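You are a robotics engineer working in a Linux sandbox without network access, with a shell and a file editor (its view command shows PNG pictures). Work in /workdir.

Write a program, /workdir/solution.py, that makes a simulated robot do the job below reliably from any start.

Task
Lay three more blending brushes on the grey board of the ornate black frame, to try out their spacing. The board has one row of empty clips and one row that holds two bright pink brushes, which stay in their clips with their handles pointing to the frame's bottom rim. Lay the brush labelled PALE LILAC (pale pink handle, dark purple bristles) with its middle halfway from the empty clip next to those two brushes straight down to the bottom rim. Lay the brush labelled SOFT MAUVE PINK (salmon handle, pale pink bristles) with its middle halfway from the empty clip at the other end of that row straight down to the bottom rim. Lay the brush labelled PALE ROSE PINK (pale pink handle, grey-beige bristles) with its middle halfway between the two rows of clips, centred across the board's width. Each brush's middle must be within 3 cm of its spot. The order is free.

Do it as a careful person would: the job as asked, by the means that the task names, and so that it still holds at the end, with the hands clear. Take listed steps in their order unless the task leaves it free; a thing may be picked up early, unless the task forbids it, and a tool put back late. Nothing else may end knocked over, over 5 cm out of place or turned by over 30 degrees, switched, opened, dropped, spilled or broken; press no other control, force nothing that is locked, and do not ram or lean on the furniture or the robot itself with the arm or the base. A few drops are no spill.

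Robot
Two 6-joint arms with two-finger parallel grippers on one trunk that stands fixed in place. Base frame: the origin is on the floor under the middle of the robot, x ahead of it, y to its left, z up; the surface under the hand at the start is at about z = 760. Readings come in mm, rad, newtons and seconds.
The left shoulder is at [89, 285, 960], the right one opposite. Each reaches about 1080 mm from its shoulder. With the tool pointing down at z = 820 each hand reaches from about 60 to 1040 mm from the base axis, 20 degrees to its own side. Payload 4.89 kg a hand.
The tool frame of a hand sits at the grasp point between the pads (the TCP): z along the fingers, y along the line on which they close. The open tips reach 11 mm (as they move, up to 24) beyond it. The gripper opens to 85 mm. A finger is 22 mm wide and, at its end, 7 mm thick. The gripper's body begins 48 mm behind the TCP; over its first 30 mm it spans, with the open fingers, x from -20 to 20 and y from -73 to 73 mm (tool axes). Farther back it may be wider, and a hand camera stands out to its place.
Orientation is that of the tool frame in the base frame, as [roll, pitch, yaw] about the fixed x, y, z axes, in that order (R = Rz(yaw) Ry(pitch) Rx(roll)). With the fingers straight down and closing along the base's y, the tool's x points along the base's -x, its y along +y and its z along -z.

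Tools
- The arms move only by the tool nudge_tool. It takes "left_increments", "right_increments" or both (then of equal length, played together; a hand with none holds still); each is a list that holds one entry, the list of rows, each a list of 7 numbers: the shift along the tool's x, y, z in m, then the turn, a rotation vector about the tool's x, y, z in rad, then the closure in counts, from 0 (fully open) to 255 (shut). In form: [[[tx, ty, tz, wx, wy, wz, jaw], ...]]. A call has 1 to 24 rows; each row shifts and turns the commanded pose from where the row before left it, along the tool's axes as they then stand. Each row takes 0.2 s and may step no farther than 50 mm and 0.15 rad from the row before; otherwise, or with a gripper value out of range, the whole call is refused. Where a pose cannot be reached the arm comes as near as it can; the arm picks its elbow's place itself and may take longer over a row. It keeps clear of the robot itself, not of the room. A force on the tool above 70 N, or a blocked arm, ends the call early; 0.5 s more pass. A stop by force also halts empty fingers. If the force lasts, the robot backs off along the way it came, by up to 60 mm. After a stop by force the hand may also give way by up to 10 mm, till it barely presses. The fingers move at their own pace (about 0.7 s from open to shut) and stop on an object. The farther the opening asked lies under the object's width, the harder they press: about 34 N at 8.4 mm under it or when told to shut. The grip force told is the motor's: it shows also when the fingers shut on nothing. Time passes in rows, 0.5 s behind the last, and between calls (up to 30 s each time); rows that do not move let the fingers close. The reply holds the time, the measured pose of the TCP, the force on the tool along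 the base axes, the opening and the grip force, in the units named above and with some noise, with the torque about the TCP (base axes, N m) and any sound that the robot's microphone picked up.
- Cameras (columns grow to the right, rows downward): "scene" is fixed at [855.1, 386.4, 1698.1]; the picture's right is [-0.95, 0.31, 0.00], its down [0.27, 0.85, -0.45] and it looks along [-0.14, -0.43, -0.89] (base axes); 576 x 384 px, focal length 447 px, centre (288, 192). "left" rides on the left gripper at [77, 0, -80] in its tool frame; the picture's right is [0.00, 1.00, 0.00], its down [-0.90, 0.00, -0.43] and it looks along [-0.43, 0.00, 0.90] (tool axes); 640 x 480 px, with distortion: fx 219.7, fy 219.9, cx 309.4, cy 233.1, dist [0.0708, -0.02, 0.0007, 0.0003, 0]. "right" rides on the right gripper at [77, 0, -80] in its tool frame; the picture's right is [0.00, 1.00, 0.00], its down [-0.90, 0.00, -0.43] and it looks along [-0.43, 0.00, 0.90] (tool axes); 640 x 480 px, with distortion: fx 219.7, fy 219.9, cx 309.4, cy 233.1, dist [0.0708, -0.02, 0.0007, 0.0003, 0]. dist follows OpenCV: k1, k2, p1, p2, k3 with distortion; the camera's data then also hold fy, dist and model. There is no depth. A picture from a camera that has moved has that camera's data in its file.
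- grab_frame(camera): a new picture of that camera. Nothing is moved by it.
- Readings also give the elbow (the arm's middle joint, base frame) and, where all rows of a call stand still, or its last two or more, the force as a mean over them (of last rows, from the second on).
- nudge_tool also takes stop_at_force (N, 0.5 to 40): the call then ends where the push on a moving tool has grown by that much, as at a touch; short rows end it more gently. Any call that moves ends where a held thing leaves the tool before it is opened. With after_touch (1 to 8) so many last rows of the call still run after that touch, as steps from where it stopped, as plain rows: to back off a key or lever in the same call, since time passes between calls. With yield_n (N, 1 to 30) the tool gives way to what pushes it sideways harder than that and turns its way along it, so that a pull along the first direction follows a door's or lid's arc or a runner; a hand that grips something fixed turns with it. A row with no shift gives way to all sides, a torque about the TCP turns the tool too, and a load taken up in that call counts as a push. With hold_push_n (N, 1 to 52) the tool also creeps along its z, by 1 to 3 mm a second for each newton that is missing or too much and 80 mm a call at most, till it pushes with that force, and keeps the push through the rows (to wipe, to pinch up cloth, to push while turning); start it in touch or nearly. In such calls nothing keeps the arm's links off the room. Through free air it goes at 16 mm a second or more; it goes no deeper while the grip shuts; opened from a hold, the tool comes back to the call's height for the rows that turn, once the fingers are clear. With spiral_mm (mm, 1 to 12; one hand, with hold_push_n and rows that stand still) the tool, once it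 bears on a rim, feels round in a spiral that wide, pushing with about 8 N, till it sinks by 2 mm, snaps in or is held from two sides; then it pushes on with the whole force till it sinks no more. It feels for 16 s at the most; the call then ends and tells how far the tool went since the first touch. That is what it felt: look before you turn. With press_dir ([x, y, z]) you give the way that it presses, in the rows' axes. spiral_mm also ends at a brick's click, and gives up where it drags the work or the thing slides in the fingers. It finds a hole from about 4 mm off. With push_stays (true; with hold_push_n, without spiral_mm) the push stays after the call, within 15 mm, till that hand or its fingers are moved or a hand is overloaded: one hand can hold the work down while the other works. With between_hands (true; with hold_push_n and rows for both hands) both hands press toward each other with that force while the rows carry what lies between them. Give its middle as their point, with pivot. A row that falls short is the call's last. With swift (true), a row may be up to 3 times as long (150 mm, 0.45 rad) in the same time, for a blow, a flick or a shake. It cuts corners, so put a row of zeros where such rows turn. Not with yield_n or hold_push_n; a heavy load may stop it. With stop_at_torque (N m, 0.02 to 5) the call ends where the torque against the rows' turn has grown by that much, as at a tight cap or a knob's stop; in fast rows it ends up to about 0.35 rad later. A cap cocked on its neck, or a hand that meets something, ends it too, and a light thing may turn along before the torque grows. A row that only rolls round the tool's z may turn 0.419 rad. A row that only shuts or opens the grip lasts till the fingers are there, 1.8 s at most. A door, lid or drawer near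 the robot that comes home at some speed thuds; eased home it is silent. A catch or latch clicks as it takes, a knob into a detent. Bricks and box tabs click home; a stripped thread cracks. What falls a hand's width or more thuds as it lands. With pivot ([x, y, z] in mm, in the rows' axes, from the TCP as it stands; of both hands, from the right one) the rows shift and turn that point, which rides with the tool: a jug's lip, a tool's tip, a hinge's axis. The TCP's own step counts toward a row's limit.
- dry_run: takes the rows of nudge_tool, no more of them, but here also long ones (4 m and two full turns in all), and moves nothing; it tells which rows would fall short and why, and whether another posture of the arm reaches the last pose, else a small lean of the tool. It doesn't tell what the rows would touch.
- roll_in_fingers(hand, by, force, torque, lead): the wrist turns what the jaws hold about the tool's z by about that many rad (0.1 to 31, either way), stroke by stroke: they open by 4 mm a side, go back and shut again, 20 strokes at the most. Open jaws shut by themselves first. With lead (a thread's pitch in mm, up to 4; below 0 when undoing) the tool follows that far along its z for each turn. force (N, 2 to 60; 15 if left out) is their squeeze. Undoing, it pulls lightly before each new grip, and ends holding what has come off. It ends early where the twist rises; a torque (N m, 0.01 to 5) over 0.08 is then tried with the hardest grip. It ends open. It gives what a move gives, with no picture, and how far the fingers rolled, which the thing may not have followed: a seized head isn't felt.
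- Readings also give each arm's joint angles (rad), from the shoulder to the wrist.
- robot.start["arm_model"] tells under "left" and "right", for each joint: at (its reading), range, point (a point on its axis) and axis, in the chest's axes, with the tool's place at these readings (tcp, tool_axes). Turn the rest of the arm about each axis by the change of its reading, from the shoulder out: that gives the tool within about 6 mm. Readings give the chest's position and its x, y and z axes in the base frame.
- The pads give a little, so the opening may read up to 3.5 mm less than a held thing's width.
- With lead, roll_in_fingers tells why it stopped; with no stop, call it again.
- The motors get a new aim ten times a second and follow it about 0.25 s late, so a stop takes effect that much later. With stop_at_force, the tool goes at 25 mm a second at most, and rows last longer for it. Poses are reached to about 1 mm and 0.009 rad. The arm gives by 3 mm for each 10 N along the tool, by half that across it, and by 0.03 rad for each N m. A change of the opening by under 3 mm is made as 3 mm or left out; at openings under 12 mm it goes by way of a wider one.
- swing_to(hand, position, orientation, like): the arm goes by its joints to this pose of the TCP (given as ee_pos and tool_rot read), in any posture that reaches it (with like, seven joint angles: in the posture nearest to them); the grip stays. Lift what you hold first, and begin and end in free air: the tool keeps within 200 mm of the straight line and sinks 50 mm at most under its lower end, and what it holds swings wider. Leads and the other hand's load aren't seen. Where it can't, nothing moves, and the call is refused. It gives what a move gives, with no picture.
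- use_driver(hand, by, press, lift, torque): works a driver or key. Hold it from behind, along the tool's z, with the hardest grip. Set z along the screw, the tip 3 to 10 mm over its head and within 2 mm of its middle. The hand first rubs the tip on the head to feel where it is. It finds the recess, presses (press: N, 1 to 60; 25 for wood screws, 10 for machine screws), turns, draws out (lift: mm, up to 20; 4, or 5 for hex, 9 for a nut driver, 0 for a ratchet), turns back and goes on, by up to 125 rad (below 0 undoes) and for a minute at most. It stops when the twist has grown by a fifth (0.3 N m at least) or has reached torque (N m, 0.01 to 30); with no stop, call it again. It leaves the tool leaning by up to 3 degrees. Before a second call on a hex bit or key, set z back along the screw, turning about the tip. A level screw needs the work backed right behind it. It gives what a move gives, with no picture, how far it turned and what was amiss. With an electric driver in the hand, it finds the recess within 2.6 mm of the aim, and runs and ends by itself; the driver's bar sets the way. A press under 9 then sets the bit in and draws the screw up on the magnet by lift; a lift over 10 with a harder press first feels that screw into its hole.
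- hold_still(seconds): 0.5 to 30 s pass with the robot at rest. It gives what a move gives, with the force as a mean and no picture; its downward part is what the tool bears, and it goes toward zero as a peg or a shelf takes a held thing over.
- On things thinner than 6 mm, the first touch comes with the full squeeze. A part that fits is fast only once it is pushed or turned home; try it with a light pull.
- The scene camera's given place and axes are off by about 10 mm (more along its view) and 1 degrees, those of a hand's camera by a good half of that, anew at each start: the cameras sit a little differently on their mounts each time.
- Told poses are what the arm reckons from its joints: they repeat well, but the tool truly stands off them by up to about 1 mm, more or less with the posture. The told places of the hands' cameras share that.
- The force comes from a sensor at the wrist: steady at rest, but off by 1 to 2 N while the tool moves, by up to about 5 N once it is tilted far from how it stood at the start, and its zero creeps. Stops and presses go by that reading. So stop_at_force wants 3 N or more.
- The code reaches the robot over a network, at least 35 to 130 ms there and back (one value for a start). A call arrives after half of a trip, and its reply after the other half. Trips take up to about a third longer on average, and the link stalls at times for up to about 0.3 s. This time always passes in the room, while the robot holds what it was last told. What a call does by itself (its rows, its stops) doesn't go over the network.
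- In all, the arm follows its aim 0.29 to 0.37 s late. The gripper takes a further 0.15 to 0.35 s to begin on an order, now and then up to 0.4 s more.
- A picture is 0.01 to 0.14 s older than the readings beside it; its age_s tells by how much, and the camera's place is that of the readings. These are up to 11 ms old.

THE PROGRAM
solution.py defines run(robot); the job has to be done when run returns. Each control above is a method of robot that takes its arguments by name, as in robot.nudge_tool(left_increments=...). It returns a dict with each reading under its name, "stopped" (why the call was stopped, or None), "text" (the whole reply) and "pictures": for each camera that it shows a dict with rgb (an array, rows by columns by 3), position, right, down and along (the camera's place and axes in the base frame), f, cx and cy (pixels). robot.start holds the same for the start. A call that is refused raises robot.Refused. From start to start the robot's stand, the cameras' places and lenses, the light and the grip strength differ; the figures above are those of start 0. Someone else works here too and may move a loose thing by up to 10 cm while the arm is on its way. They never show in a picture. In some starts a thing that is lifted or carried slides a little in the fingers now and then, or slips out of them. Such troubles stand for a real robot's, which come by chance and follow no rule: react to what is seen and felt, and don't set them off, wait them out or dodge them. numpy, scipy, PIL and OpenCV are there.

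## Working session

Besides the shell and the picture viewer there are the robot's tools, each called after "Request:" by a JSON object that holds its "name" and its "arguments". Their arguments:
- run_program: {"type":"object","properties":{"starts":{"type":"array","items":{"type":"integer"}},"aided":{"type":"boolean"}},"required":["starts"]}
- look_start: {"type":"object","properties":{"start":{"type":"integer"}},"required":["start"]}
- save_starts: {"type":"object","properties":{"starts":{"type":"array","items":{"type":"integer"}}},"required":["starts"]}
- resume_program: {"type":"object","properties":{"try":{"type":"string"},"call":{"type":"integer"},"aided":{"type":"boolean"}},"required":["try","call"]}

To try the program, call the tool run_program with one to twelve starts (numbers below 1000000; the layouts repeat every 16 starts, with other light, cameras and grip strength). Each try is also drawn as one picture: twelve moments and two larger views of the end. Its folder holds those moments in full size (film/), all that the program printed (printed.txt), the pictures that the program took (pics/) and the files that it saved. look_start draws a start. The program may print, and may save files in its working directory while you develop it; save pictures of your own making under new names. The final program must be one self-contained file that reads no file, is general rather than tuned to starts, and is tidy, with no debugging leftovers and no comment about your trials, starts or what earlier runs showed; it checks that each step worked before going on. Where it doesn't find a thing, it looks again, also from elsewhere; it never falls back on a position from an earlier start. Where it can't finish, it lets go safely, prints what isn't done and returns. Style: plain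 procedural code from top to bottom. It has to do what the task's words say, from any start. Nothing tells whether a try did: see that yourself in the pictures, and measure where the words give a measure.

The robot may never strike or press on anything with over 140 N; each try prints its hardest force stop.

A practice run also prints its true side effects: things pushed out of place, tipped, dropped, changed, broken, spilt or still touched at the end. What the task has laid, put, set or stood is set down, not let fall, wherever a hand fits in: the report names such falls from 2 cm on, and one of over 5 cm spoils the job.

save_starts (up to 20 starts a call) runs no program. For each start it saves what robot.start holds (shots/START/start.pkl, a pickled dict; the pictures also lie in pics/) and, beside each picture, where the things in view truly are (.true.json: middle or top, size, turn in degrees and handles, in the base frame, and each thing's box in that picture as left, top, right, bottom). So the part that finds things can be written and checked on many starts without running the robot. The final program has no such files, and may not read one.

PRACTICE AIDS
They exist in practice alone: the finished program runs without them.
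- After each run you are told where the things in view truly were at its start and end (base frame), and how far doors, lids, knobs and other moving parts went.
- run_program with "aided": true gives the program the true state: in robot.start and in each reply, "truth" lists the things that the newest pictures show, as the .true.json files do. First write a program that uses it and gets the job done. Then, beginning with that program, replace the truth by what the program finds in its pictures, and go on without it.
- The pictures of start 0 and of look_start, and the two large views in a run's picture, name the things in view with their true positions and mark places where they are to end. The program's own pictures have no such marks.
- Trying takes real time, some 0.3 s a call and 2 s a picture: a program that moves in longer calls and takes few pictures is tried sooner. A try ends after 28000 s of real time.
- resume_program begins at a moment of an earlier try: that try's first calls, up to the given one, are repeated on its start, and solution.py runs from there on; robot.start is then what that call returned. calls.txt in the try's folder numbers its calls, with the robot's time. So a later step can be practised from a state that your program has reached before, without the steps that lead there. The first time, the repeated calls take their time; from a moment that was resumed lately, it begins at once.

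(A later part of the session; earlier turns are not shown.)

View /workdir/runs/012_start25/pics/223_right.png

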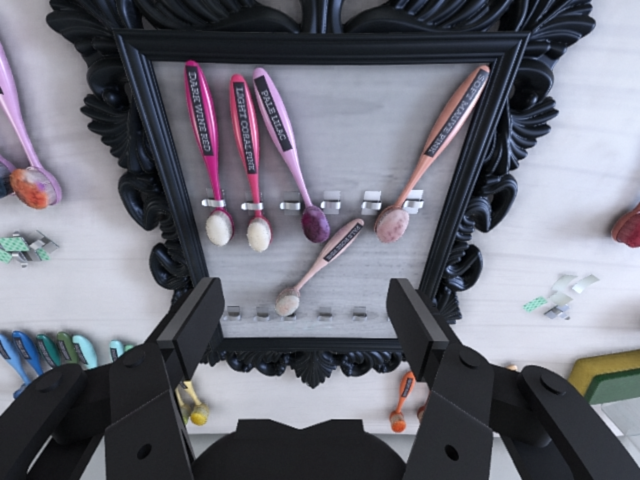

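Request:
{"name": "run_program", "arguments": {"starts": [1027,20428,3329,47030,531,612032,7733,834], "aided": false}}

```text
start 1027: the program ran to its end; ended at 230 s after 156 calls; force stops 0; side effects: none; picture: runs/013_start1027/film.png
truly, at the start (base frame, mm): blending brush middle [775.0, -229.0, 772.0], turned 9.0 degrees; fourth lower clip space top [796.0, -32.0, 769.0], turned -90.0 degrees; blending brush middle [816.0, 226.0, 772.0], turned -11.0 degrees; board middle top [945.0, -10.0, 769.0], turned -90.0 degrees; blending brush middle [828.0, 269.0, 772.0], turned 8.0 degrees; lower board space top [795.0, 30.0, 769.0], turned -90.0 degrees; blank card middle [750.0, 465.0, 760.0], turned -86.0 degrees; blending brush middle [821.0, 342.0, 772.0], turned -1.0 degrees; blending brush middle [824.0, 305.0, 772.0], turned -1.0 degrees; first lower clip tongue middle [854.0, 84.0, 776.0], turned to -0.0 degrees (shut 0.0, open 28.0); blank card middle [740.0, 615.0, 760.0], turned -97.0 degrees; blending brush middle [778.0, -294.0, 772.0], turned -1.0 degrees; blending brush middle [787.0, -260.0, 772.0], turned -5.0 degrees; blending brush middle [776.0, -323.0, 772.0], turned 1.0 degrees; backing paper middle [957.0, 284.0, 761.0], its own corners [[946.0, 293.0, 763.0], [945.0, 277.0, 763.0], [969.0, 275.0, 761.0], [970.0, 290.0, 761.0]], 100% lying open; backing paper middle [959.0, 309.0, 761.0], its own corners [[952.0, 321.0, 762.0], [944.0, 308.0, 762.0], [965.0, 296.0, 762.0], [973.0, 309.0, 762.0]], 100% lying open
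truly, at the end (base frame, mm): blending brush middle [821.0, -31.0, 781.0], turned 19.0 degrees; fourth lower clip space top [796.0, -32.0, 769.0], turned -90.0 degrees; blending brush middle [932.0, -11.0, 781.0], turned -36.0 degrees; board middle top [945.0, -10.0, 769.0], turned -90.0 degrees; blending brush middle [820.0, 79.0, 781.0], turned -20.0 degrees; lower board space top [795.0, 30.0, 769.0], turned -90.0 degrees; label strip middle [642.0, -487.0, 760.0], its own corners [[645.0, -451.0, 761.0], [630.0, -522.0, 761.0], [639.0, -524.0, 761.0], [654.0, -452.0, 761.0]], 100% lying open; label strip middle [674.0, -502.0, 761.0], its own corners [[665.0, -468.0, 762.0], [674.0, -537.0, 762.0], [683.0, -536.0, 762.0], [674.0, -467.0, 762.0]], 100% lying open; label strip middle [702.0, -491.0, 761.0], its own corners [[703.0, -456.0, 762.0], [692.0, -525.0, 763.0], [701.0, -526.0, 763.0], [712.0, -457.0, 762.0]], 100% lying open; blank card middle [750.0, 465.0, 760.0], turned -86.0 degrees; label strip middle [730.0, -513.0, 760.0], its own corners [[716.0, -478.0, 761.0], [735.0, -551.0, 761.0], [743.0, -548.0, 761.0], [725.0, -476.0, 761.0]], 100% lying open; blending brush middle [772.0, -379.0, 772.0], turned 4.0 degrees; label strip middle [762.0, -506.0, 761.0], its own corners [[741.0, -475.0, 761.0], [775.0, -542.0, 761.0], [783.0, -537.0, 761.0], [749.0, -471.0, 761.0]], 100% lying open; blending brush middle [779.0, -353.0, 772.0], turned 5.0 degrees; blending brush middle [776.0, -323.0, 772.0], turned 1.0 degrees; loose clip tongue middle [707.0, -617.0, 771.0], turned to -0.0 degrees (shut 0.0, open 28.0)
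truly, parts that move: first lower clip tongue turns from 0 (shut) to 28 (open) degrees: -0 at the start, -0 to -0 on the way, -0 at the end; third lower clip tongue turns from 0 (shut) to 28 (open) degrees: -0 at the start, -0 to -0 on the way, -0 at the end; loose clip tongue turns from 0 (shut) to 28 (open) degrees: -0 at the start, -0 to -0 on the way, -0 at the end; second lower clip tongue turns from 0 (shut) to 28 (open) degrees: -0 at the start, -0 to -0 on the way, -0 at the end; first upper clip tongue turns from 0 (shut) to 28 (open) degrees: -0 at the start, -0 to -0 on the way, -0 at the end; fourth lower clip tongue turns from 0 (shut) to 28 (open) degrees: -0 at the start, -0 to -0 on the way, -0 at the end; fifth lower clip tongue turns from 0 (shut) to 28 (open) degrees: -0 at the start, -0 to -0 on the way, -0 at the end; second upper clip tongue turns from 0 (shut) to 28 (open) degrees: -0 at the start, -0 to -0 on the way, -0 at the end
PALE ROSE PINK lies flat on the board, 1 mm from its spot.
SOFT MAUVE PINK lies flat on the board, 19 mm from its spot.
PALE LILAC lies flat on the board, 19 mm from its spot.

start 20428: the program ran to its end; ended at 230 s after 159 calls; force stops 0; side effects: none; picture: runs/013_start20428/film.png
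truly, at the start (base frame, mm): blending brush middle [775.0, -229.0, 772.0], turned 9.0 degrees; fourth lower clip space top [796.0, -32.0, 769.0], turned -90.0 degrees; blending brush middle [816.0, 226.0, 772.0], turned -11.0 degrees; board middle top [945.0, -10.0, 769.0], turned -90.0 degrees; blending brush middle [828.0, 269.0, 772.0], turned 8.0 degrees; lower board space top [795.0, 30.0, 769.0], turned -90.0 degrees; blending brush middle [787.0, -260.0, 772.0], turned -5.0 degrees; blending brush middle [778.0, -294.0, 772.0], turned -1.0 degrees; blending brush middle [776.0, -323.0, 772.0], turned 1.0 degrees; blending brush middle [822.0, -105.0, 781.0], turned -1.0 degrees; sixth lower clip tongue middle [854.0, -108.0, 776.0], turned to -0.0 degrees (shut 0.0, open 28.0); blending brush middle [779.0, -353.0, 772.0], turned 5.0 degrees; blending brush middle [829.0, -70.0, 781.0], turned 2.0 degrees; blending brush middle [772.0, -379.0, 772.0], turned 4.0 degrees; fifth lower clip tongue middle [857.0, -71.0, 776.0], turned to -0.0 degrees (shut 0.0, open 28.0); fourth lower clip tongue middle [856.0, -34.0, 776.0], turned to -0.0 degrees (shut 0.0, open 28.0)
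truly, at the end (base frame, mm): blending brush middle [820.0, -33.0, 781.0], turned 19.0 degrees; fourth lower clip space top [796.0, -32.0, 769.0], turned -90.0 degrees; blending brush middle [929.0, -10.0, 781.0], turned -33.0 degrees; board middle top [945.0, -10.0, 769.0], turned -90.0 degrees; blending brush middle [821.0, 78.0, 781.0], turned -20.0 degrees; lower board space top [795.0, 30.0, 769.0], turned -90.0 degrees; label strip middle [642.0, -487.0, 760.0], its own corners [[645.0, -451.0, 761.0], [630.0, -522.0, 761.0], [639.0, -524.0, 761.0], [654.0, -452.0, 761.0]], 100% lying open; label strip middle [674.0, -502.0, 761.0], its own corners [[665.0, -468.0, 762.0], [674.0, -537.0, 762.0], [683.0, -536.0, 762.0], [674.0, -467.0, 762.0]], 100% lying open; label strip middle [702.0, -491.0, 761.0], its own corners [[703.0, -456.0, 762.0], [692.0, -525.0, 763.0], [701.0, -526.0, 763.0], [712.0, -457.0, 762.0]], 100% lying open; blank card middle [750.0, 465.0, 760.0], turned -86.0 degrees; label strip middle [730.0, -513.0, 760.0], its own corners [[716.0, -478.0, 761.0], [735.0, -551.0, 761.0], [743.0, -548.0, 761.0], [725.0, -476.0, 761.0]], 100% lying open; label strip middle [762.0, -506.0, 761.0], its own corners [[741.0, -475.0, 761.0], [775.0, -542.0, 761.0], [783.0, -537.0, 761.0], [749.0, -471.0, 761.0]], 100% lying open; blending brush middle [772.0, -379.0, 772.0], turned 4.0 degrees; blending brush middle [779.0, -353.0, 772.0], turned 5.0 degrees; blending brush middle [776.0, -323.0, 772.0], turned 1.0 degrees; loose clip tongue middle [707.0, -617.0, 771.0], turned to -0.0 degrees (shut 0.0, open 28.0)
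truly, parts that move: sixth lower clip tongue turns from 0 (shut) to 28 (open) degrees: -0 at the start, -0 to -0 on the way, -0 at the end; fifth lower clip tongue turns from 0 (shut) to 28 (open) degrees: -0 at the start, -0 to -0 on the way, -0 at the end; fourth lower clip tongue turns from 0 (shut) to 28 (open) degrees: -0 at the start, -0 to -0 on the way, -0 at the end; loose clip tongue turns from 0 (shut) to 28 (open) degrees: -0 at the start, -0 to -0 on the way, -0 at the end; first lower clip tongue turns from 0 (shut) to 28 (open) degrees: -0 at the start, -0 to -0 on the way, -0 at the end; second lower clip tongue turns from 0 (shut) to 28 (open) degrees: -0 at the start, -0 to -0 on the way, -0 at the end; third lower clip tongue turns from 0 (shut) to 28 (open) degrees: -0 at the start, -0 to -0 on the way, -0 at the end; first upper clip tongue turns from 0 (shut) to 28 (open) degrees: -0 at the start, -0 to -0 on the way, -0 at the end
PALE ROSE PINK lies flat on the board, 3 mm from its spot.
SOFT MAUVE PINK lies flat on the board, 20 mm from its spot.
PALE LILAC lies flat on the board, 19 mm from its spot.

start 3329: the program ran to its end; ended at 214 s after 146 calls; force stops 0; side effects: none; picture: runs/013_start3329/film.png
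truly, at the start (base frame, mm): blending brush middle [825.0, -229.0, 772.0], turned 9.0 degrees; fourth lower clip space top [846.0, -32.0, 769.0], turned -90.0 degrees; blending brush middle [866.0, 226.0, 772.0], turned -11.0 degrees; board middle top [995.0, -10.0, 769.0], turned -90.0 degrees; blending brush middle [878.0, 269.0, 772.0], turned 8.0 degrees; lower board space top [845.0, 30.0, 769.0], turned -90.0 degrees; blending brush middle [828.0, -294.0, 772.0], turned -1.0 degrees; blending brush middle [826.0, -323.0, 772.0], turned 1.0 degrees; blending brush middle [837.0, -260.0, 772.0], turned -5.0 degrees; label strip middle [692.0, -487.0, 760.0], its own corners [[695.0, -451.0, 761.0], [680.0, -522.0, 761.0], [689.0, -524.0, 761.0], [704.0, -452.0, 761.0]], 100% lying open; blending brush middle [829.0, -353.0, 772.0], turned 5.0 degrees; blending brush middle [822.0, -379.0, 772.0], turned 4.0 degrees; label strip middle [724.0, -502.0, 761.0], its own corners [[715.0, -468.0, 762.0], [724.0, -537.0, 762.0], [733.0, -536.0, 762.0], [724.0, -467.0, 762.0]], 100% lying open; label strip middle [752.0, -491.0, 761.0], its own corners [[753.0, -456.0, 762.0], [742.0, -525.0, 763.0], [751.0, -526.0, 763.0], [762.0, -457.0, 762.0]], 100% lying open; blending brush middle [844.0, -403.0, 772.0], turned 7.0 degrees; blank card middle [800.0, 465.0, 760.0], turned -86.0 degrees
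truly, at the end (base frame, mm): blending brush middle [870.0, -28.0, 781.0], turned 17.0 degrees; fourth lower clip space top [846.0, -32.0, 769.0], turned -90.0 degrees; blending brush middle [981.0, -7.0, 781.0], turned -36.0 degrees; board middle top [995.0, -10.0, 769.0], turned -90.0 degrees; blending brush middle [870.0, 80.0, 781.0], turned -19.0 degrees; lower board space top [845.0, 30.0, 769.0], turned -90.0 degrees; label strip middle [692.0, -487.0, 760.0], its own corners [[695.0, -451.0, 761.0], [680.0, -522.0, 761.0], [689.0, -524.0, 761.0], [704.0, -452.0, 761.0]], 100% lying open; label strip middle [724.0, -502.0, 761.0], its own corners [[715.0, -468.0, 762.0], [724.0, -537.0, 762.0], [733.0, -536.0, 762.0], [724.0, -467.0, 762.0]], 100% lying open; label strip middle [752.0, -491.0, 761.0], its own corners [[753.0, -456.0, 762.0], [742.0, -525.0, 763.0], [751.0, -526.0, 763.0], [762.0, -457.0, 762.0]], 100% lying open; label strip middle [780.0, -513.0, 760.0], its own corners [[766.0, -478.0, 761.0], [785.0, -551.0, 761.0], [793.0, -548.0, 761.0], [775.0, -476.0, 761.0]], 100% lying open; blank card middle [800.0, 465.0, 760.0], turned -86.0 degrees; label strip middle [812.0, -506.0, 761.0], its own corners [[791.0, -475.0, 761.0], [825.0, -542.0, 761.0], [833.0, -538.0, 761.0], [799.0, -471.0, 761.0]], 100% lying open; blending brush middle [822.0, -379.0, 772.0], turned 4.0 degrees; blending brush middle [829.0, -353.0, 772.0], turned 5.0 degrees; loose clip tongue middle [730.0, -648.0, 771.0], turned to -0.0 degrees (shut 0.0, open 28.0); blending brush middle [826.0, -323.0, 772.0], turned 1.0 degrees
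truly, parts that move: loose clip tongue turns from 0 (shut) to 28 (open) degrees: -0 at the start, -0 to -0 on the way, -0 at the end; loose clip tongue turns from 0 (shut) to 28 (open) degrees: -0 at the start, -0 to -0 on the way, -0 at the end; third lower clip tongue turns from 0 (shut) to 28 (open) degrees: -0 at the start, -0 to -0 on the way, -0 at the end; second lower clip tongue turns from 0 (shut) to 28 (open) degrees: -0 at the start, -0 to -0 on the way, -0 at the end; fourth lower clip tongue turns from 0 (shut) to 28 (open) degrees: -0 at the start, -0 to -0 on the way, -0 at the end; first lower clip tongue turns from 0 (shut) to 28 (open) degrees: -0 at the start, -0 to -0 on the way, -0 at the end; fifth lower clip tongue turns from 0 (shut) to 28 (open) degrees: -0 at the start, -0 to -0 on the way, -0 at the end; loose clip tongue turns from 0 (shut) to 28 (open) degrees: -0 at the start, -0 to -0 on the way, -0 at the end
PALE ROSE PINK lies flat on the board, 3 mm from its spot.
SOFT MAUVE PINK lies flat on the board, 19 mm from its spot.
PALE LILAC lies flat on the board, 20 mm from its spot.

start 47030: the program ran to its end; ended at 215 s after 140 calls; force stops 0; side effects: none; picture: runs/013_start47030/film.png
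truly, at the start (base frame, mm): blending brush middle [775.0, -229.0, 772.0], turned 9.0 degrees; fourth lower clip space top [796.0, -32.0, 769.0], turned -90.0 degrees; blending brush middle [816.0, 226.0, 772.0], turned -11.0 degrees; board middle top [945.0, -10.0, 769.0], turned -90.0 degrees; blending brush middle [828.0, 269.0, 772.0], turned 8.0 degrees; lower board space top [795.0, 30.0, 769.0], turned -90.0 degrees; blending brush middle [824.0, 305.0, 772.0], turned -1.0 degrees; blending brush middle [821.0, 342.0, 772.0], turned -1.0 degrees; blank card middle [750.0, 465.0, 760.0], turned -86.0 degrees; second lower clip tongue middle [855.0, 44.0, 776.0], turned to -0.0 degrees (shut 0.0, open 28.0); backing paper middle [957.0, 284.0, 761.0], its own corners [[946.0, 293.0, 763.0], [945.0, 277.0, 763.0], [969.0, 275.0, 761.0], [970.0, 290.0, 761.0]], 100% lying open; backing paper middle [959.0, 309.0, 761.0], its own corners [[952.0, 321.0, 762.0], [944.0, 308.0, 762.0], [965.0, 296.0, 762.0], [973.0, 309.0, 762.0]], 100% lying open; blending brush middle [787.0, -260.0, 772.0], turned -5.0 degrees; blending brush middle [778.0, -294.0, 772.0], turned -1.0 degrees; blending brush middle [822.0, -105.0, 781.0], turned -1.0 degrees; backing paper middle [982.0, 290.0, 761.0], its own corners [[970.0, 283.0, 761.0], [983.0, 276.0, 761.0], [994.0, 297.0, 764.0], [981.0, 304.0, 764.0]], 100% lying open
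truly, at the end (base frame, mm): blending brush middle [821.0, -29.0, 781.0], turned 16.0 degrees; fourth lower clip space top [796.0, -32.0, 769.0], turned -90.0 degrees; blending brush middle [930.0, -9.0, 781.0], turned -33.0 degrees; board middle top [945.0, -10.0, 769.0], turned -90.0 degrees; blending brush middle [819.0, 78.0, 781.0], turned -19.0 degrees; lower board space top [795.0, 30.0, 769.0], turned -90.0 degrees; label strip middle [642.0, -487.0, 760.0], its own corners [[645.0, -451.0, 761.0], [630.0, -522.0, 761.0], [639.0, -524.0, 761.0], [654.0, -452.0, 761.0]], 100% lying open; label strip middle [674.0, -502.0, 761.0], its own corners [[665.0, -468.0, 762.0], [674.0, -537.0, 762.0], [683.0, -536.0, 762.0], [674.0, -467.0, 762.0]], 100% lying open; label strip middle [702.0, -491.0, 761.0], its own corners [[703.0, -456.0, 762.0], [692.0, -525.0, 763.0], [701.0, -526.0, 763.0], [712.0, -457.0, 762.0]], 100% lying open; label strip middle [730.0, -513.0, 760.0], its own corners [[716.0, -478.0, 761.0], [735.0, -551.0, 761.0], [743.0, -548.0, 761.0], [725.0, -476.0, 761.0]], 100% lying open; blending brush middle [772.0, -379.0, 772.0], turned 4.0 degrees; label strip middle [762.0, -506.0, 761.0], its own corners [[741.0, -475.0, 761.0], [775.0, -542.0, 761.0], [783.0, -537.0, 761.0], [749.0, -471.0, 761.0]], 100% lying open; blending brush middle [779.0, -353.0, 772.0], turned 5.0 degrees; blending brush middle [776.0, -323.0, 772.0], turned 1.0 degrees; blending brush middle [794.0, -403.0, 772.0], turned 7.0 degrees; loose clip tongue middle [707.0, -617.0, 771.0], turned to -0.0 degrees (shut 0.0, open 28.0)
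truly, parts that move: second lower clip tongue turns from 0 (shut) to 28 (open) degrees: -0 at the start, -0 to -0 on the way, -0 at the end; third lower clip tongue turns from 0 (shut) to 28 (open) degrees: -0 at the start, -0 to -0 on the way, -0 at the end; loose clip tongue turns from 0 (shut) to 28 (open) degrees: -0 at the start, -0 to -0 on the way, -0 at the end; first lower clip tongue turns from 0 (shut) to 28 (open) degrees: -0 at the start, -0 to -0 on the way, -0 at the end; first upper clip tongue turns from 0 (shut) to 28 (open) degrees: -0 at the start, -0 to -0 on the way, -0 at the end; fourth lower clip tongue turns from 0 (shut) to 28 (open) degrees: -0 at the start, -0 to -0 on the way, -0 at the end; second upper clip tongue turns from 0 (shut) to 28 (open) degrees: -0 at the start, -0 to -0 on the way, -0 at the end; fifth lower clip tongue turns from 0 (shut) to 28 (open) degrees: -0 at the start, -0 to -0 on the way, -0 at the end
PALE ROSE PINK lies flat on the board, 2 mm from its spot.
SOFT MAUVE PINK lies flat on the board, 18 mm from its spot.
PALE LILAC lies flat on the board, 20 mm from its spot.

start 531: the program ran to its end; ended at 235 s after 158 calls; force stops 0; side effects: none; picture: runs/013_start531/film.png
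truly, at the start (base frame, mm): blending brush middle [775.0, -229.0, 772.0], turned 9.0 degrees; fourth lower clip space top [796.0, -32.0, 769.0], turned -90.0 degrees; blending brush middle [816.0, 226.0, 772.0], turned -11.0 degrees; board middle top [945.0, -10.0, 769.0], turned -90.0 degrees; blending brush middle [828.0, 269.0, 772.0], turned 8.0 degrees; lower board space top [795.0, 30.0, 769.0], turned -90.0 degrees; blending brush middle [821.0, 342.0, 772.0], turned -1.0 degrees; blank card middle [750.0, 465.0, 760.0], turned -86.0 degrees; blending brush middle [824.0, 305.0, 772.0], turned -1.0 degrees; label strip middle [642.0, -487.0, 760.0], its own corners [[645.0, -451.0, 761.0], [630.0, -522.0, 761.0], [639.0, -524.0, 761.0], [654.0, -452.0, 761.0]], 100% lying open; loose clip tongue middle [680.0, -648.0, 771.0], turned to -0.0 degrees (shut 0.0, open 28.0); adhesive clip middle [681.0, -648.0, 765.0], turned -10.0 degrees; label strip middle [674.0, -502.0, 761.0], its own corners [[665.0, -468.0, 762.0], [674.0, -537.0, 762.0], [683.0, -536.0, 762.0], [674.0, -467.0, 762.0]], 100% lying open; clip tray middle [695.0, -650.0, 768.0], turned -90.0 degrees; loose clip tongue middle [707.0, -617.0, 771.0], turned to -0.0 degrees (shut 0.0, open 28.0); adhesive clip middle [707.0, -618.0, 765.0], turned -78.0 degrees
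truly, at the end (base frame, mm): blending brush middle [821.0, -31.0, 781.0], turned 17.0 degrees; fourth lower clip space top [796.0, -32.0, 769.0], turned -90.0 degrees; blending brush middle [930.0, -10.0, 781.0], turned -32.0 degrees; board middle top [945.0, -10.0, 769.0], turned -90.0 degrees; blending brush middle [820.0, 79.0, 781.0], turned -19.0 degrees; lower board space top [795.0, 30.0, 769.0], turned -90.0 degrees; label strip middle [642.0, -487.0, 760.0], its own corners [[645.0, -451.0, 761.0], [630.0, -522.0, 761.0], [639.0, -524.0, 761.0], [654.0, -452.0, 761.0]], 100% lying open; label strip middle [674.0, -502.0, 761.0], its own corners [[665.0, -468.0, 762.0], [674.0, -537.0, 762.0], [683.0, -536.0, 762.0], [674.0, -467.0, 762.0]], 100% lying open; label strip middle [702.0, -491.0, 761.0], its own corners [[703.0, -456.0, 762.0], [692.0, -525.0, 763.0], [701.0, -526.0, 763.0], [712.0, -457.0, 762.0]], 100% lying open; blank card middle [750.0, 465.0, 760.0], turned -86.0 degrees; label strip middle [730.0, -513.0, 760.0], its own corners [[716.0, -478.0, 761.0], [735.0, -551.0, 761.0], [743.0, -548.0, 761.0], [725.0, -476.0, 761.0]], 100% lying open; label strip middle [762.0, -506.0, 761.0], its own corners [[741.0, -475.0, 761.0], [775.0, -542.0, 761.0], [783.0, -537.0, 761.0], [749.0, -471.0, 761.0]], 100% lying open; blending brush middle [772.0, -379.0, 772.0], turned 4.0 degrees; blending brush middle [779.0, -353.0, 772.0], turned 5.0 degrees; blending brush middle [776.0, -323.0, 772.0], turned 1.0 degrees; loose clip tongue middle [707.0, -617.0, 771.0], turned to -0.0 degrees (shut 0.0, open 28.0)
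truly, parts that move: loose clip tongue turns from 0 (shut) to 28 (open) degrees: -0 at the start, -0 to -0 on the way, -0 at the end; loose clip tongue turns from 0 (shut) to 28 (open) degrees: -0 at the start, -0 to -0 on the way, -0 at the end; first lower clip tongue turns from 0 (shut) to 28 (open) degrees: -0 at the start, -0 to -0 on the way, -0 at the end; second lower clip tongue turns from 0 (shut) to 28 (open) degrees: -0 at the start, -0 to -0 on the way, -0 at the end; loose clip tongue turns from 0 (shut) to 28 (open) degrees: -0 at the start, -0 to -0 on the way, -0 at the end; third lower clip tongue turns from 0 (shut) to 28 (open) degrees: -0 at the start, -0 to -0 on the way, -0 at the end; second upper clip tongue turns from 0 (shut) to 28 (open) degrees: -0 at the start, -0 to -0 on the way, -0 at the end; fourth lower clip tongue turns from 0 (shut) to 28 (open) degrees: -0 at the start, -0 to -0 on the way, -0 at the end
SOFT MAUVE PINK slipped out of the fingers; looking for it.
PALE ROSE PINK lies flat on the board, 2 mm from its spot.
SOFT MAUVE PINK lies flat on the board, 19 mm from its spot.
PALE LILAC lies flat on the board, 19 mm from its spot.

start 612032: the program ran to its end; ended at 217 s after 156 calls; force stops 0; side effects: none; picture: runs/013_start612032/film.png
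truly, at the start (base frame, mm): blending brush middle [775.0, -229.0, 772.0], turned 9.0 degrees; fourth lower clip space top [796.0, -32.0, 769.0], turned -90.0 degrees; blending brush middle [816.0, 226.0, 772.0], turned -11.0 degrees; board middle top [945.0, -10.0, 769.0], turned -90.0 degrees; blending brush middle [828.0, 269.0, 772.0], turned 8.0 degrees; lower board space top [795.0, 30.0, 769.0], turned -90.0 degrees; blending brush middle [787.0, -260.0, 772.0], turned -5.0 degrees; blending brush middle [778.0, -294.0, 772.0], turned -1.0 degrees; blending brush middle [776.0, -323.0, 772.0], turned 1.0 degrees; blending brush middle [779.0, -353.0, 772.0], turned 5.0 degrees; blending brush middle [772.0, -379.0, 772.0], turned 4.0 degrees; blending brush middle [822.0, -105.0, 781.0], turned -1.0 degrees; sixth lower clip tongue middle [854.0, -108.0, 776.0], turned to -0.0 degrees (shut 0.0, open 28.0); blending brush middle [794.0, -403.0, 772.0], turned 7.0 degrees; blending brush middle [829.0, -70.0, 781.0], turned 2.0 degrees; fifth lower clip tongue middle [857.0, -71.0, 776.0], turned to -0.0 degrees (shut 0.0, open 28.0)
truly, at the end (base frame, mm): blending brush middle [821.0, -31.0, 781.0], turned 18.0 degrees; fourth lower clip space top [796.0, -32.0, 769.0], turned -90.0 degrees; blending brush middle [931.0, -8.0, 781.0], turned -36.0 degrees; board middle top [945.0, -10.0, 769.0], turned -90.0 degrees; blending brush middle [820.0, 79.0, 781.0], turned -19.0 degrees; lower board space top [795.0, 30.0, 769.0], turned -90.0 degrees; label strip middle [642.0, -487.0, 760.0], its own corners [[645.0, -451.0, 761.0], [630.0, -522.0, 761.0], [639.0, -524.0, 761.0], [654.0, -452.0, 761.0]], 100% lying open; label strip middle [674.0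, -502.0, 761.0], its own corners [[665.0, -468.0, 762.0], [674.0, -537.0, 762.0], [683.0, -536.0, 762.0], [674.0, -467.0, 762.0]], 100% lying open; label strip middle [702.0, -491.0, 761.0], its own corners [[703.0, -456.0, 762.0], [692.0, -525.0, 763.0], [701.0, -526.0, 763.0], [712.0, -457.0, 762.0]], 100% lying open; blank card middle [750.0, 465.0, 760.0], turned -86.0 degrees; label strip middle [730.0, -513.0, 760.0], its own corners [[716.0, -478.0, 761.0], [735.0, -551.0, 761.0], [743.0, -548.0, 761.0], [725.0, -476.0, 761.0]], 100% lying open; label strip middle [762.0, -506.0, 761.0], its own corners [[741.0, -475.0, 761.0], [775.0, -542.0, 761.0], [783.0, -537.0, 761.0], [749.0, -471.0, 761.0]], 100% lying open; blending brush middle [772.0, -379.0, 772.0], turned 4.0 degrees; blending brush middle [779.0, -353.0, 772.0], turned 5.0 degrees; blending brush middle [776.0, -323.0, 772.0], turned 1.0 degrees; loose clip tongue middle [707.0, -617.0, 771.0], turned to -0.0 degrees (shut 0.0, open 28.0)
truly, parts that move: sixth lower clip tongue turns from 0 (shut) to 28 (open) degrees: -0 at the start, -0 to -0 on the way, -0 at the end; fifth lower clip tongue turns from 0 (shut) to 28 (open) degrees: -0 at the start, -0 to -0 on the way, -0 at the end; loose clip tongue turns from 0 (shut) to 28 (open) degrees: -0 at the start, -0 to -0 on the way, -0 at the end; first lower clip tongue turns from 0 (shut) to 28 (open) degrees: -0 at the start, -0 to -0 on the way, -0 at the end; second lower clip tongue turns from 0 (shut) to 28 (open) degrees: -0 at the start, -0 to -0 on the way, -0 at the end; third lower clip tongue turns from 0 (shut) to 28 (open) degrees: -0 at the start, -0 to -0 on the way, -0 at the end; first upper clip tongue turns from 0 (shut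) to 28 (open) degrees: -0 at the start, -0 to -0 on the way, -0 at the end; second upper clip tongue turns from 0 (shut) to 28 (open) degrees: -0 at the start, -0 to -0 on the way, -0 at the end
PALE ROSE PINK lies flat on the board, 1 mm from its spot.
SOFT MAUVE PINK lies flat on the board, 20 mm from its spot.
PALE LILAC lies flat on the board, 20 mm from its spot.

start 7733: the program ran to its end; ended at 237 s after 156 calls; force stops 0; side effects: none; picture: runs/013_start7733/film.png
truly, at the start (base frame, mm): blending brush middle [775.0, -279.0, 772.0], turned 9.0 degrees; fourth lower clip space top [796.0, -82.0, 769.0], turned -90.0 degrees; blending brush middle [816.0, 176.0, 772.0], turned -11.0 degrees; board middle top [945.0, -60.0, 769.0], turned -90.0 degrees; blending brush middle [828.0, 219.0, 772.0], turned 8.0 degrees; lower board space top [795.0, -20.0, 769.0], turned -90.0 degrees; blending brush middle [787.0, -310.0, 772.0], turned -5.0 degrees; blending brush middle [778.0, -344.0, 772.0], turned -1.0 degrees; blending brush middle [776.0, -373.0, 772.0], turned 1.0 degrees; blending brush middle [779.0, -403.0, 772.0], turned 5.0 degrees; blending brush middle [772.0, -429.0, 772.0], turned 4.0 degrees; blending brush middle [822.0, -155.0, 781.0], turned -1.0 degrees; sixth lower clip tongue middle [854.0, -158.0, 776.0], turned to -0.0 degrees (shut 0.0, open 28.0); blank card middle [750.0, 415.0, 760.0], turned -86.0 degrees; blending brush middle [829.0, -120.0, 781.0], turned 2.0 degrees; blending brush middle [794.0, -453.0, 772.0], turned 7.0 degrees
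truly, at the end (base frame, mm): blending brush middle [821.0, -79.0, 781.0], turned 17.0 degrees; fourth lower clip space top [796.0, -82.0, 769.0], turned -90.0 degrees; blending brush middle [932.0, -60.0, 781.0], turned -35.0 degrees; board middle top [945.0, -60.0, 769.0], turned -90.0 degrees; blending brush middle [820.0, 29.0, 781.0], turned -21.0 degrees; lower board space top [795.0, -20.0, 769.0], turned -90.0 degrees; label strip middle [642.0, -537.0, 760.0], its own corners [[645.0, -501.0, 761.0], [630.0, -572.0, 761.0], [639.0, -574.0, 761.0], [654.0, -502.0, 761.0]], 100% lying open; label strip middle [674.0, -552.0, 761.0], its own corners [[665.0, -518.0, 762.0], [674.0, -587.0, 762.0], [683.0, -586.0, 762.0], [674.0, -517.0, 762.0]], 100% lying open; blank card middle [750.0, 415.0, 760.0], turned -86.0 degrees; label strip middle [702.0, -541.0, 761.0], its own corners [[703.0, -506.0, 762.0], [692.0, -575.0, 763.0], [701.0, -576.0, 763.0], [712.0, -507.0, 762.0]], 100% lying open; blending brush middle [772.0, -429.0, 772.0], turned 4.0 degrees; blending brush middle [776.0, -373.0, 772.0], turned 1.0 degrees; blending brush middle [779.0, -403.0, 772.0], turned 5.0 degrees; label strip middle [730.0, -563.0, 760.0], its own corners [[716.0, -528.0, 761.0], [735.0, -601.0, 761.0], [743.0, -598.0, 761.0], [725.0, -526.0, 761.0]], 100% lying open; blending brush middle [778.0, -344.0, 772.0], turned -1.0 degrees; blank card middle [740.0, 565.0, 760.0], turned -97.0 degrees
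truly, parts that move: sixth lower clip tongue turns from 0 (shut) to 28 (open) degrees: -0 at the start, -0 to -0 on the way, -0 at the end; first lower clip tongue turns from 0 (shut) to 28 (open) degrees: -0 at the start, -0 to -0 on the way, -0 at the end; second lower clip tongue turns from 0 (shut) to 28 (open) degrees: -0 at the start, -0 to -0 on the way, -0 at the end; third lower clip tongue turns from 0 (shut) to 28 (open) degrees: -0 at the start, -0 to -0 on the way, -0 at the end; loose clip tongue turns from 0 (shut) to 28 (open) degrees: -0 at the start, -0 to -0 on the way, -0 at the end; first upper clip tongue turns from 0 (shut) to 28 (open) degrees: -0 at the start, -0 to -0 on the way, -0 at the end; fourth lower clip tongue turns from 0 (shut) to 28 (open) degrees: -0 at the start, -0 to -0 on the way, -0 at the end; second upper clip tongue turns from 0 (shut) to 28 (open) degrees: -0 at the start, -0 to -0 on the way, -0 at the end
PALE ROSE PINK lies flat on the board, 0 mm from its spot.
SOFT MAUVE PINK lies flat on the board, 19 mm from its spot.
PALE LILAC lies flat on the board, 19 mm from its spot.

start 834: the program ran to its end; ended at 210 s after 141 calls; force stops 0; side effects: none; picture: runs/013_start834/film.png
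truly, at the start (base frame, mm): blending brush middle [775.0, -279.0, 772.0], turned 9.0 degrees; fourth lower clip space top [796.0, -82.0, 769.0], turned -90.0 degrees; blending brush middle [816.0, 176.0, 772.0], turned -11.0 degrees; board middle top [945.0, -60.0, 769.0], turned -90.0 degrees; blending brush middle [828.0, 219.0, 772.0], turned 8.0 degrees; lower board space top [795.0, -20.0, 769.0], turned -90.0 degrees; blending brush middle [778.0, -344.0, 772.0], turned -1.0 degrees; blending brush middle [787.0, -310.0, 772.0], turned -5.0 degrees; blending brush middle [776.0, -373.0, 772.0], turned 1.0 degrees; blending brush middle [779.0, -403.0, 772.0], turned 5.0 degrees; blending brush middle [772.0, -429.0, 772.0], turned 4.0 degrees; label strip middle [642.0, -537.0, 760.0], its own corners [[645.0, -501.0, 761.0], [630.0, -572.0, 761.0], [639.0, -574.0, 761.0], [654.0, -502.0, 761.0]], 100% lying open; blank card middle [750.0, 415.0, 760.0], turned -86.0 degrees; label strip middle [674.0, -552.0, 761.0], its own corners [[665.0, -518.0, 762.0], [674.0, -587.0, 762.0], [683.0, -586.0, 762.0], [674.0, -517.0, 762.0]], 100% lying open; label strip middle [702.0, -541.0, 761.0], its own corners [[703.0, -506.0, 762.0], [692.0, -575.0, 763.0], [701.0, -576.0, 763.0], [712.0, -507.0, 762.0]], 100% lying open; blending brush middle [821.0, 292.0, 772.0], turned -1.0 degrees
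truly, at the end (base frame, mm): blending brush middle [821.0, -82.0, 781.0], turned 20.0 degrees; fourth lower clip space top [796.0, -82.0, 769.0], turned -90.0 degrees; blending brush middle [931.0, -60.0, 781.0], turned -37.0 degrees; board middle top [945.0, -60.0, 769.0], turned -90.0 degrees; blending brush middle [819.0, 30.0, 781.0], turned -20.0 degrees; lower board space top [795.0, -20.0, 769.0], turned -90.0 degrees; label strip middle [642.0, -537.0, 760.0], its own corners [[645.0, -501.0, 761.0], [630.0, -572.0, 761.0], [639.0, -574.0, 761.0], [654.0, -502.0, 761.0]], 100% lying open; label strip middle [674.0, -552.0, 761.0], its own corners [[665.0, -518.0, 762.0], [674.0, -587.0, 762.0], [683.0, -586.0, 762.0], [674.0, -517.0, 762.0]], 100% lying open; label strip middle [702.0, -541.0, 761.0], its own corners [[703.0, -506.0, 762.0], [692.0, -575.0, 763.0], [701.0, -576.0, 763.0], [712.0, -507.0, 762.0]], 100% lying open; blending brush middle [772.0, -429.0, 772.0], turned 4.0 degrees; label strip middle [730.0, -563.0, 760.0], its own corners [[716.0, -528.0, 761.0], [735.0, -601.0, 761.0], [743.0, -598.0, 761.0], [725.0, -526.0, 761.0]], 100% lying open; blending brush middle [779.0, -403.0, 772.0], turned 5.0 degrees; blending brush middle [776.0, -373.0, 772.0], turned 1.0 degrees; blending brush middle [778.0, -344.0, 772.0], turned -1.0 degrees; blending brush middle [794.0, -453.0, 772.0], turned 7.0 degrees; label strip middle [762.0, -556.0, 761.0], its own corners [[741.0, -525.0, 761.0], [775.0, -592.0, 761.0], [783.0, -587.0, 761.0], [749.0, -521.0, 761.0]], 100% lying open
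truly, parts that move: first lower clip tongue turns from 0 (shut) to 28 (open) degrees: -0 at the start, -0 to -0 on the way, -0 at the end; second lower clip tongue turns from 0 (shut) to 28 (open) degrees: -0 at the start, -0 to -0 on the way, -0 at the end; third lower clip tongue turns from 0 (shut) to 28 (open) degrees: -0 at the start, -0 to -0 on the way, -0 at the end; loose clip tongue turns from 0 (shut) to 28 (open) degrees: -0 at the start, -0 to -0 on the way, -0 at the end; first upper clip tongue turns from 0 (shut) to 28 (open) degrees: -0 at the start, -0 to -0 on the way, -0 at the end; fourth lower clip tongue turns from 0 (shut) to 28 (open) degrees: -0 at the start, -0 to -0 on the way, -0 at the end; second upper clip tongue turns from 0 (shut) to 28 (open) degrees: -0 at the start, -0 to -0 on the way, -0 at the end; third upper clip tongue turns from 0 (shut) to 28 (open) degrees: -0 at the start, -0 to -0 on the way, -0 at the end
PALE ROSE PINK lies flat on the board, 1 mm from its spot.
SOFT MAUVE PINK lies flat on the board, 18 mm from its spot.
PALE LILAC lies flat on the board, 20 mm from its spot.
```

```bash
cd /workdir; cmp solution.py dev/final_v4.py && cmp solution.py runs/013_start834/solution.py && echo same
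python3 - <<'E'
import numpy as np
R={21:((821,-81),(797,-83),(931,-61),(820,28)),22:((821,-31),(796,-32),(931,-10),(819,80)),23:((869,-30),(846,-32),(981,-10),(870,77)),
24:((820,-78),(796,-80),(929,-58),(819,30)),25:((821,-31),(796,-33),(930,-10),(820,82)),26:((871,-32),(846,-32),(981,-9),(871,79)),
1027:((821,-31),(796,-32),(932,-11),(820,79)),20428:((820,-33),(796,-32),(929,-10),(821,78)),3329:((870,-28),(846,-32),(981,-7),(870,80)),
47030:((821,-29),(796,-32),(930,-9),(819,78)),531:((821,-31),(796,-32),(930,-10),(820,79)),612032:((821,-31),(796,-32),(931,-8),(820,79)),
7733:((821,-79),(796,-82),(932,-60),(820,29)),834:((821,-82),(796,-82),(931,-60),(819,30))}
for s,(l,g,r,m) in R.items():
    l,g,r,m=map(np.array,(l,g,r,m)); n=np.linalg.norm
    print(s,'words L/M/R %.0f %.0f %.0f'%(n(l-g-(5,-2)),n(m-g-(5,116)),n(r-g-(135.5,22))),' marked %.0f %.0f %.0f'%(n(l-g),n(m-g-(2,112)),n(r-g-(144,22))))
E
sed -n 1,12p runs/013_start1027/calls.txt | cut -c1-220
for d in runs/012_* runs/013_*; do echo $d $(grep -c . $d/calls.txt) $(grep -ci "left the tool" $d/calls.txt) $(grep -ci thud $d/calls.txt) $(ls $d/pics/*_left.png | wc -l) $(ls $d/pics/*_right.png | wc -l); done
```

```text
same
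21 words L/M/R 19 19 2  marked 24 21 10
22 words L/M/R 20 18 0  marked 25 21 9
23 words L/M/R 18 20 0  marked 23 22 9
24 words L/M/R 19 19 2  marked 24 21 11
25 words L/M/R 20 19 2  marked 25 22 10
26 words L/M/R 20 21 1  marked 25 23 9
1027 words L/M/R 20 20 1  marked 25 22 8
20428 words L/M/R 19 21 2  marked 24 23 11
3329 words L/M/R 20 19 3  marked 24 22 9
47030 words L/M/R 21 19 2  marked 25 21 10
531 words L/M/R 20 20 2  marked 25 22 10
612032 words L/M/R 20 20 2  marked 25 22 9
7733 words L/M/R 21 20 0  marked 25 22 8
834 words L/M/R 20 18 0  marked 25 21 9
1 1.7 s nudge_tool
2 1.8 s grab_frame
3 4.0 s nudge_tool
4 5.1 s hold_still
5 5.2 s grab_frame
6 8.3 s nudge_tool
7 9.4 s hold_still
8 9.5 s grab_frame
9 14.5 s nudge_tool
10 15.6 s hold_still
11 15.7 s grab_frame
12 18.2 s nudge_tool
runs/012_start21 140 0 0 23 17
runs/012_start22 140 0 0 23 17
runs/012_start23 140 0 0 23 17
runs/012_start24 156 0 0 28 17
runs/012_start25 194 0 0 27 26
runs/012_start26 140 0 0 23 17
runs/013_start1027 156 0 0 28 17
runs/013_start20428 159 0 0 29 17
runs/013_start3329 146 0 0 24 18
runs/013_start47030 140 0 0 23 17
runs/013_start531 158 0 0 27 17
runs/013_start612032 156 0 0 28 17
runs/013_start7733 156 0 0 28 17
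runs/013_start834 141 0 0 23 17
```

View /workdir/runs/013_start20428/film.png

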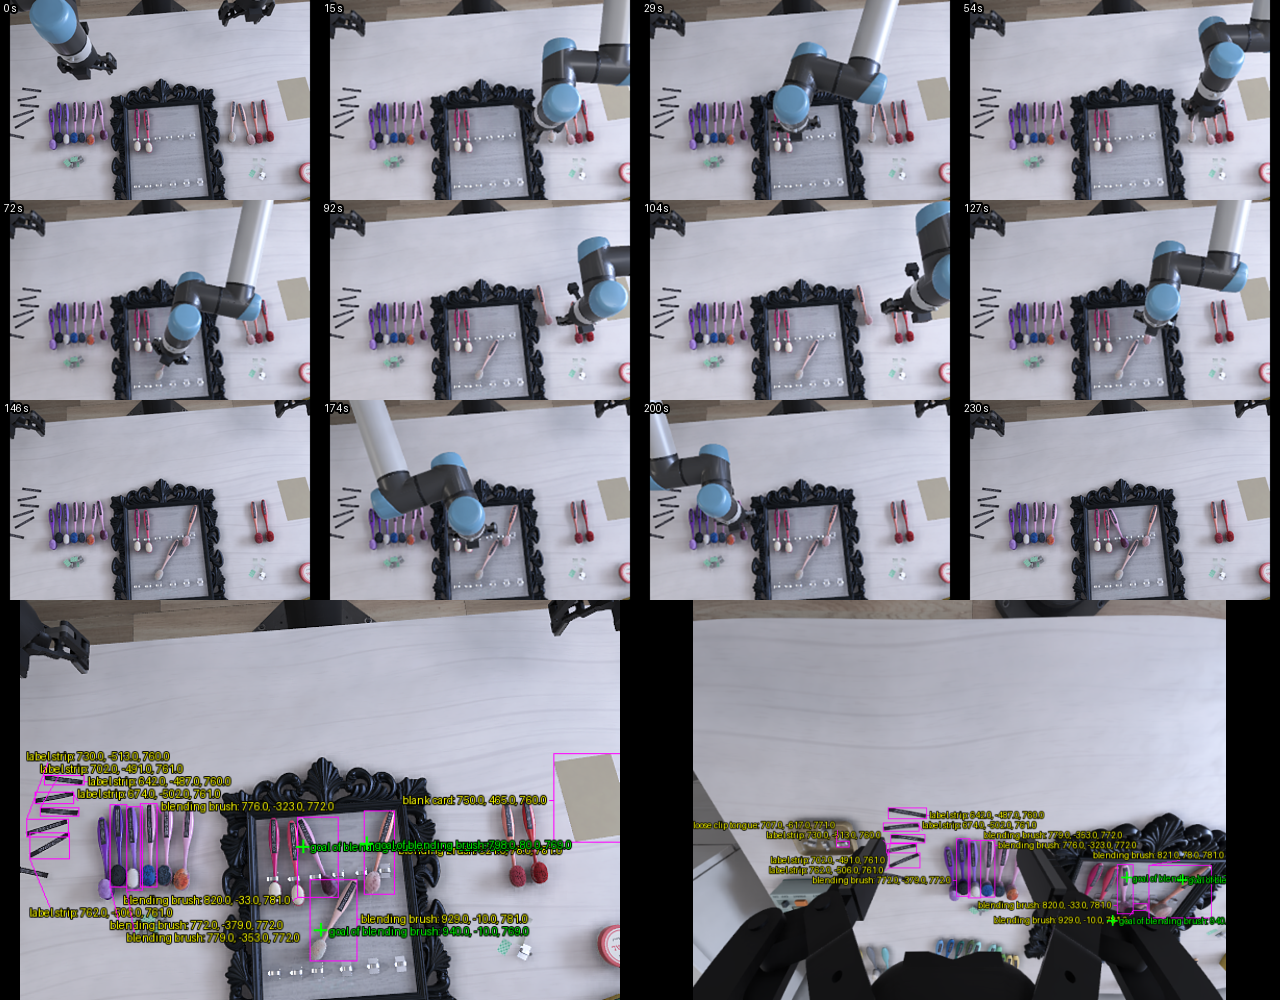

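```bash
cd /workdir; python3 - <<'E'
from PIL import Image, ImageDraw
import glob
ds=['runs/012_start24','runs/013_start1027','runs/013_start612032','runs/013_start7733']
W,H=320,240
out=Image.new('RGB',(W*6,H*4))
for r,d in enumerate(ds):
    fs=sorted(glob.glob(d+'/pics/*_left.png'))
    for c,k in enumerate((8,10,12,17,19,27)):
        im=Image.open(fs[k]).convert('RGB').resize((W,H)); ImageDraw.Draw(im).text((3,3),d[9:]+' '+fs[k][-12:],fill=(255,255,0)); out.paste(im,(c*W,r*H))
out.save('dev/a.png')
E
```

```text
(no output)
```

View /workdir/dev/a.png

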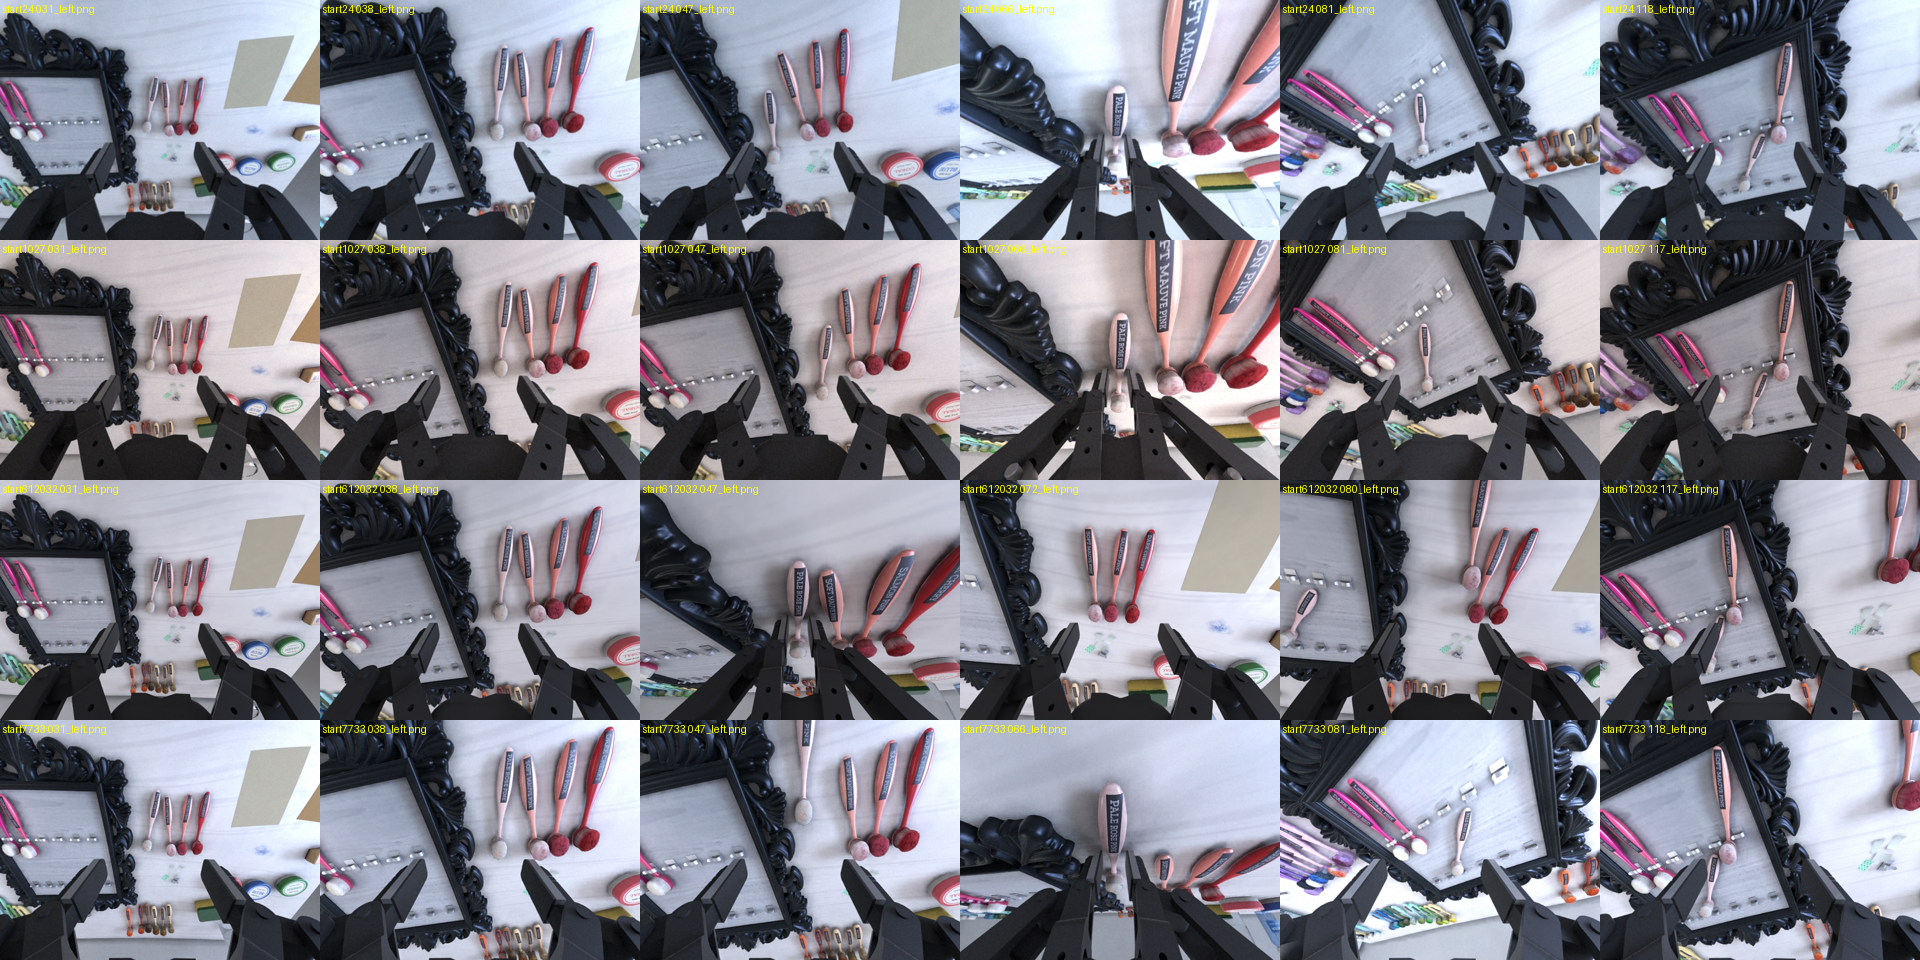

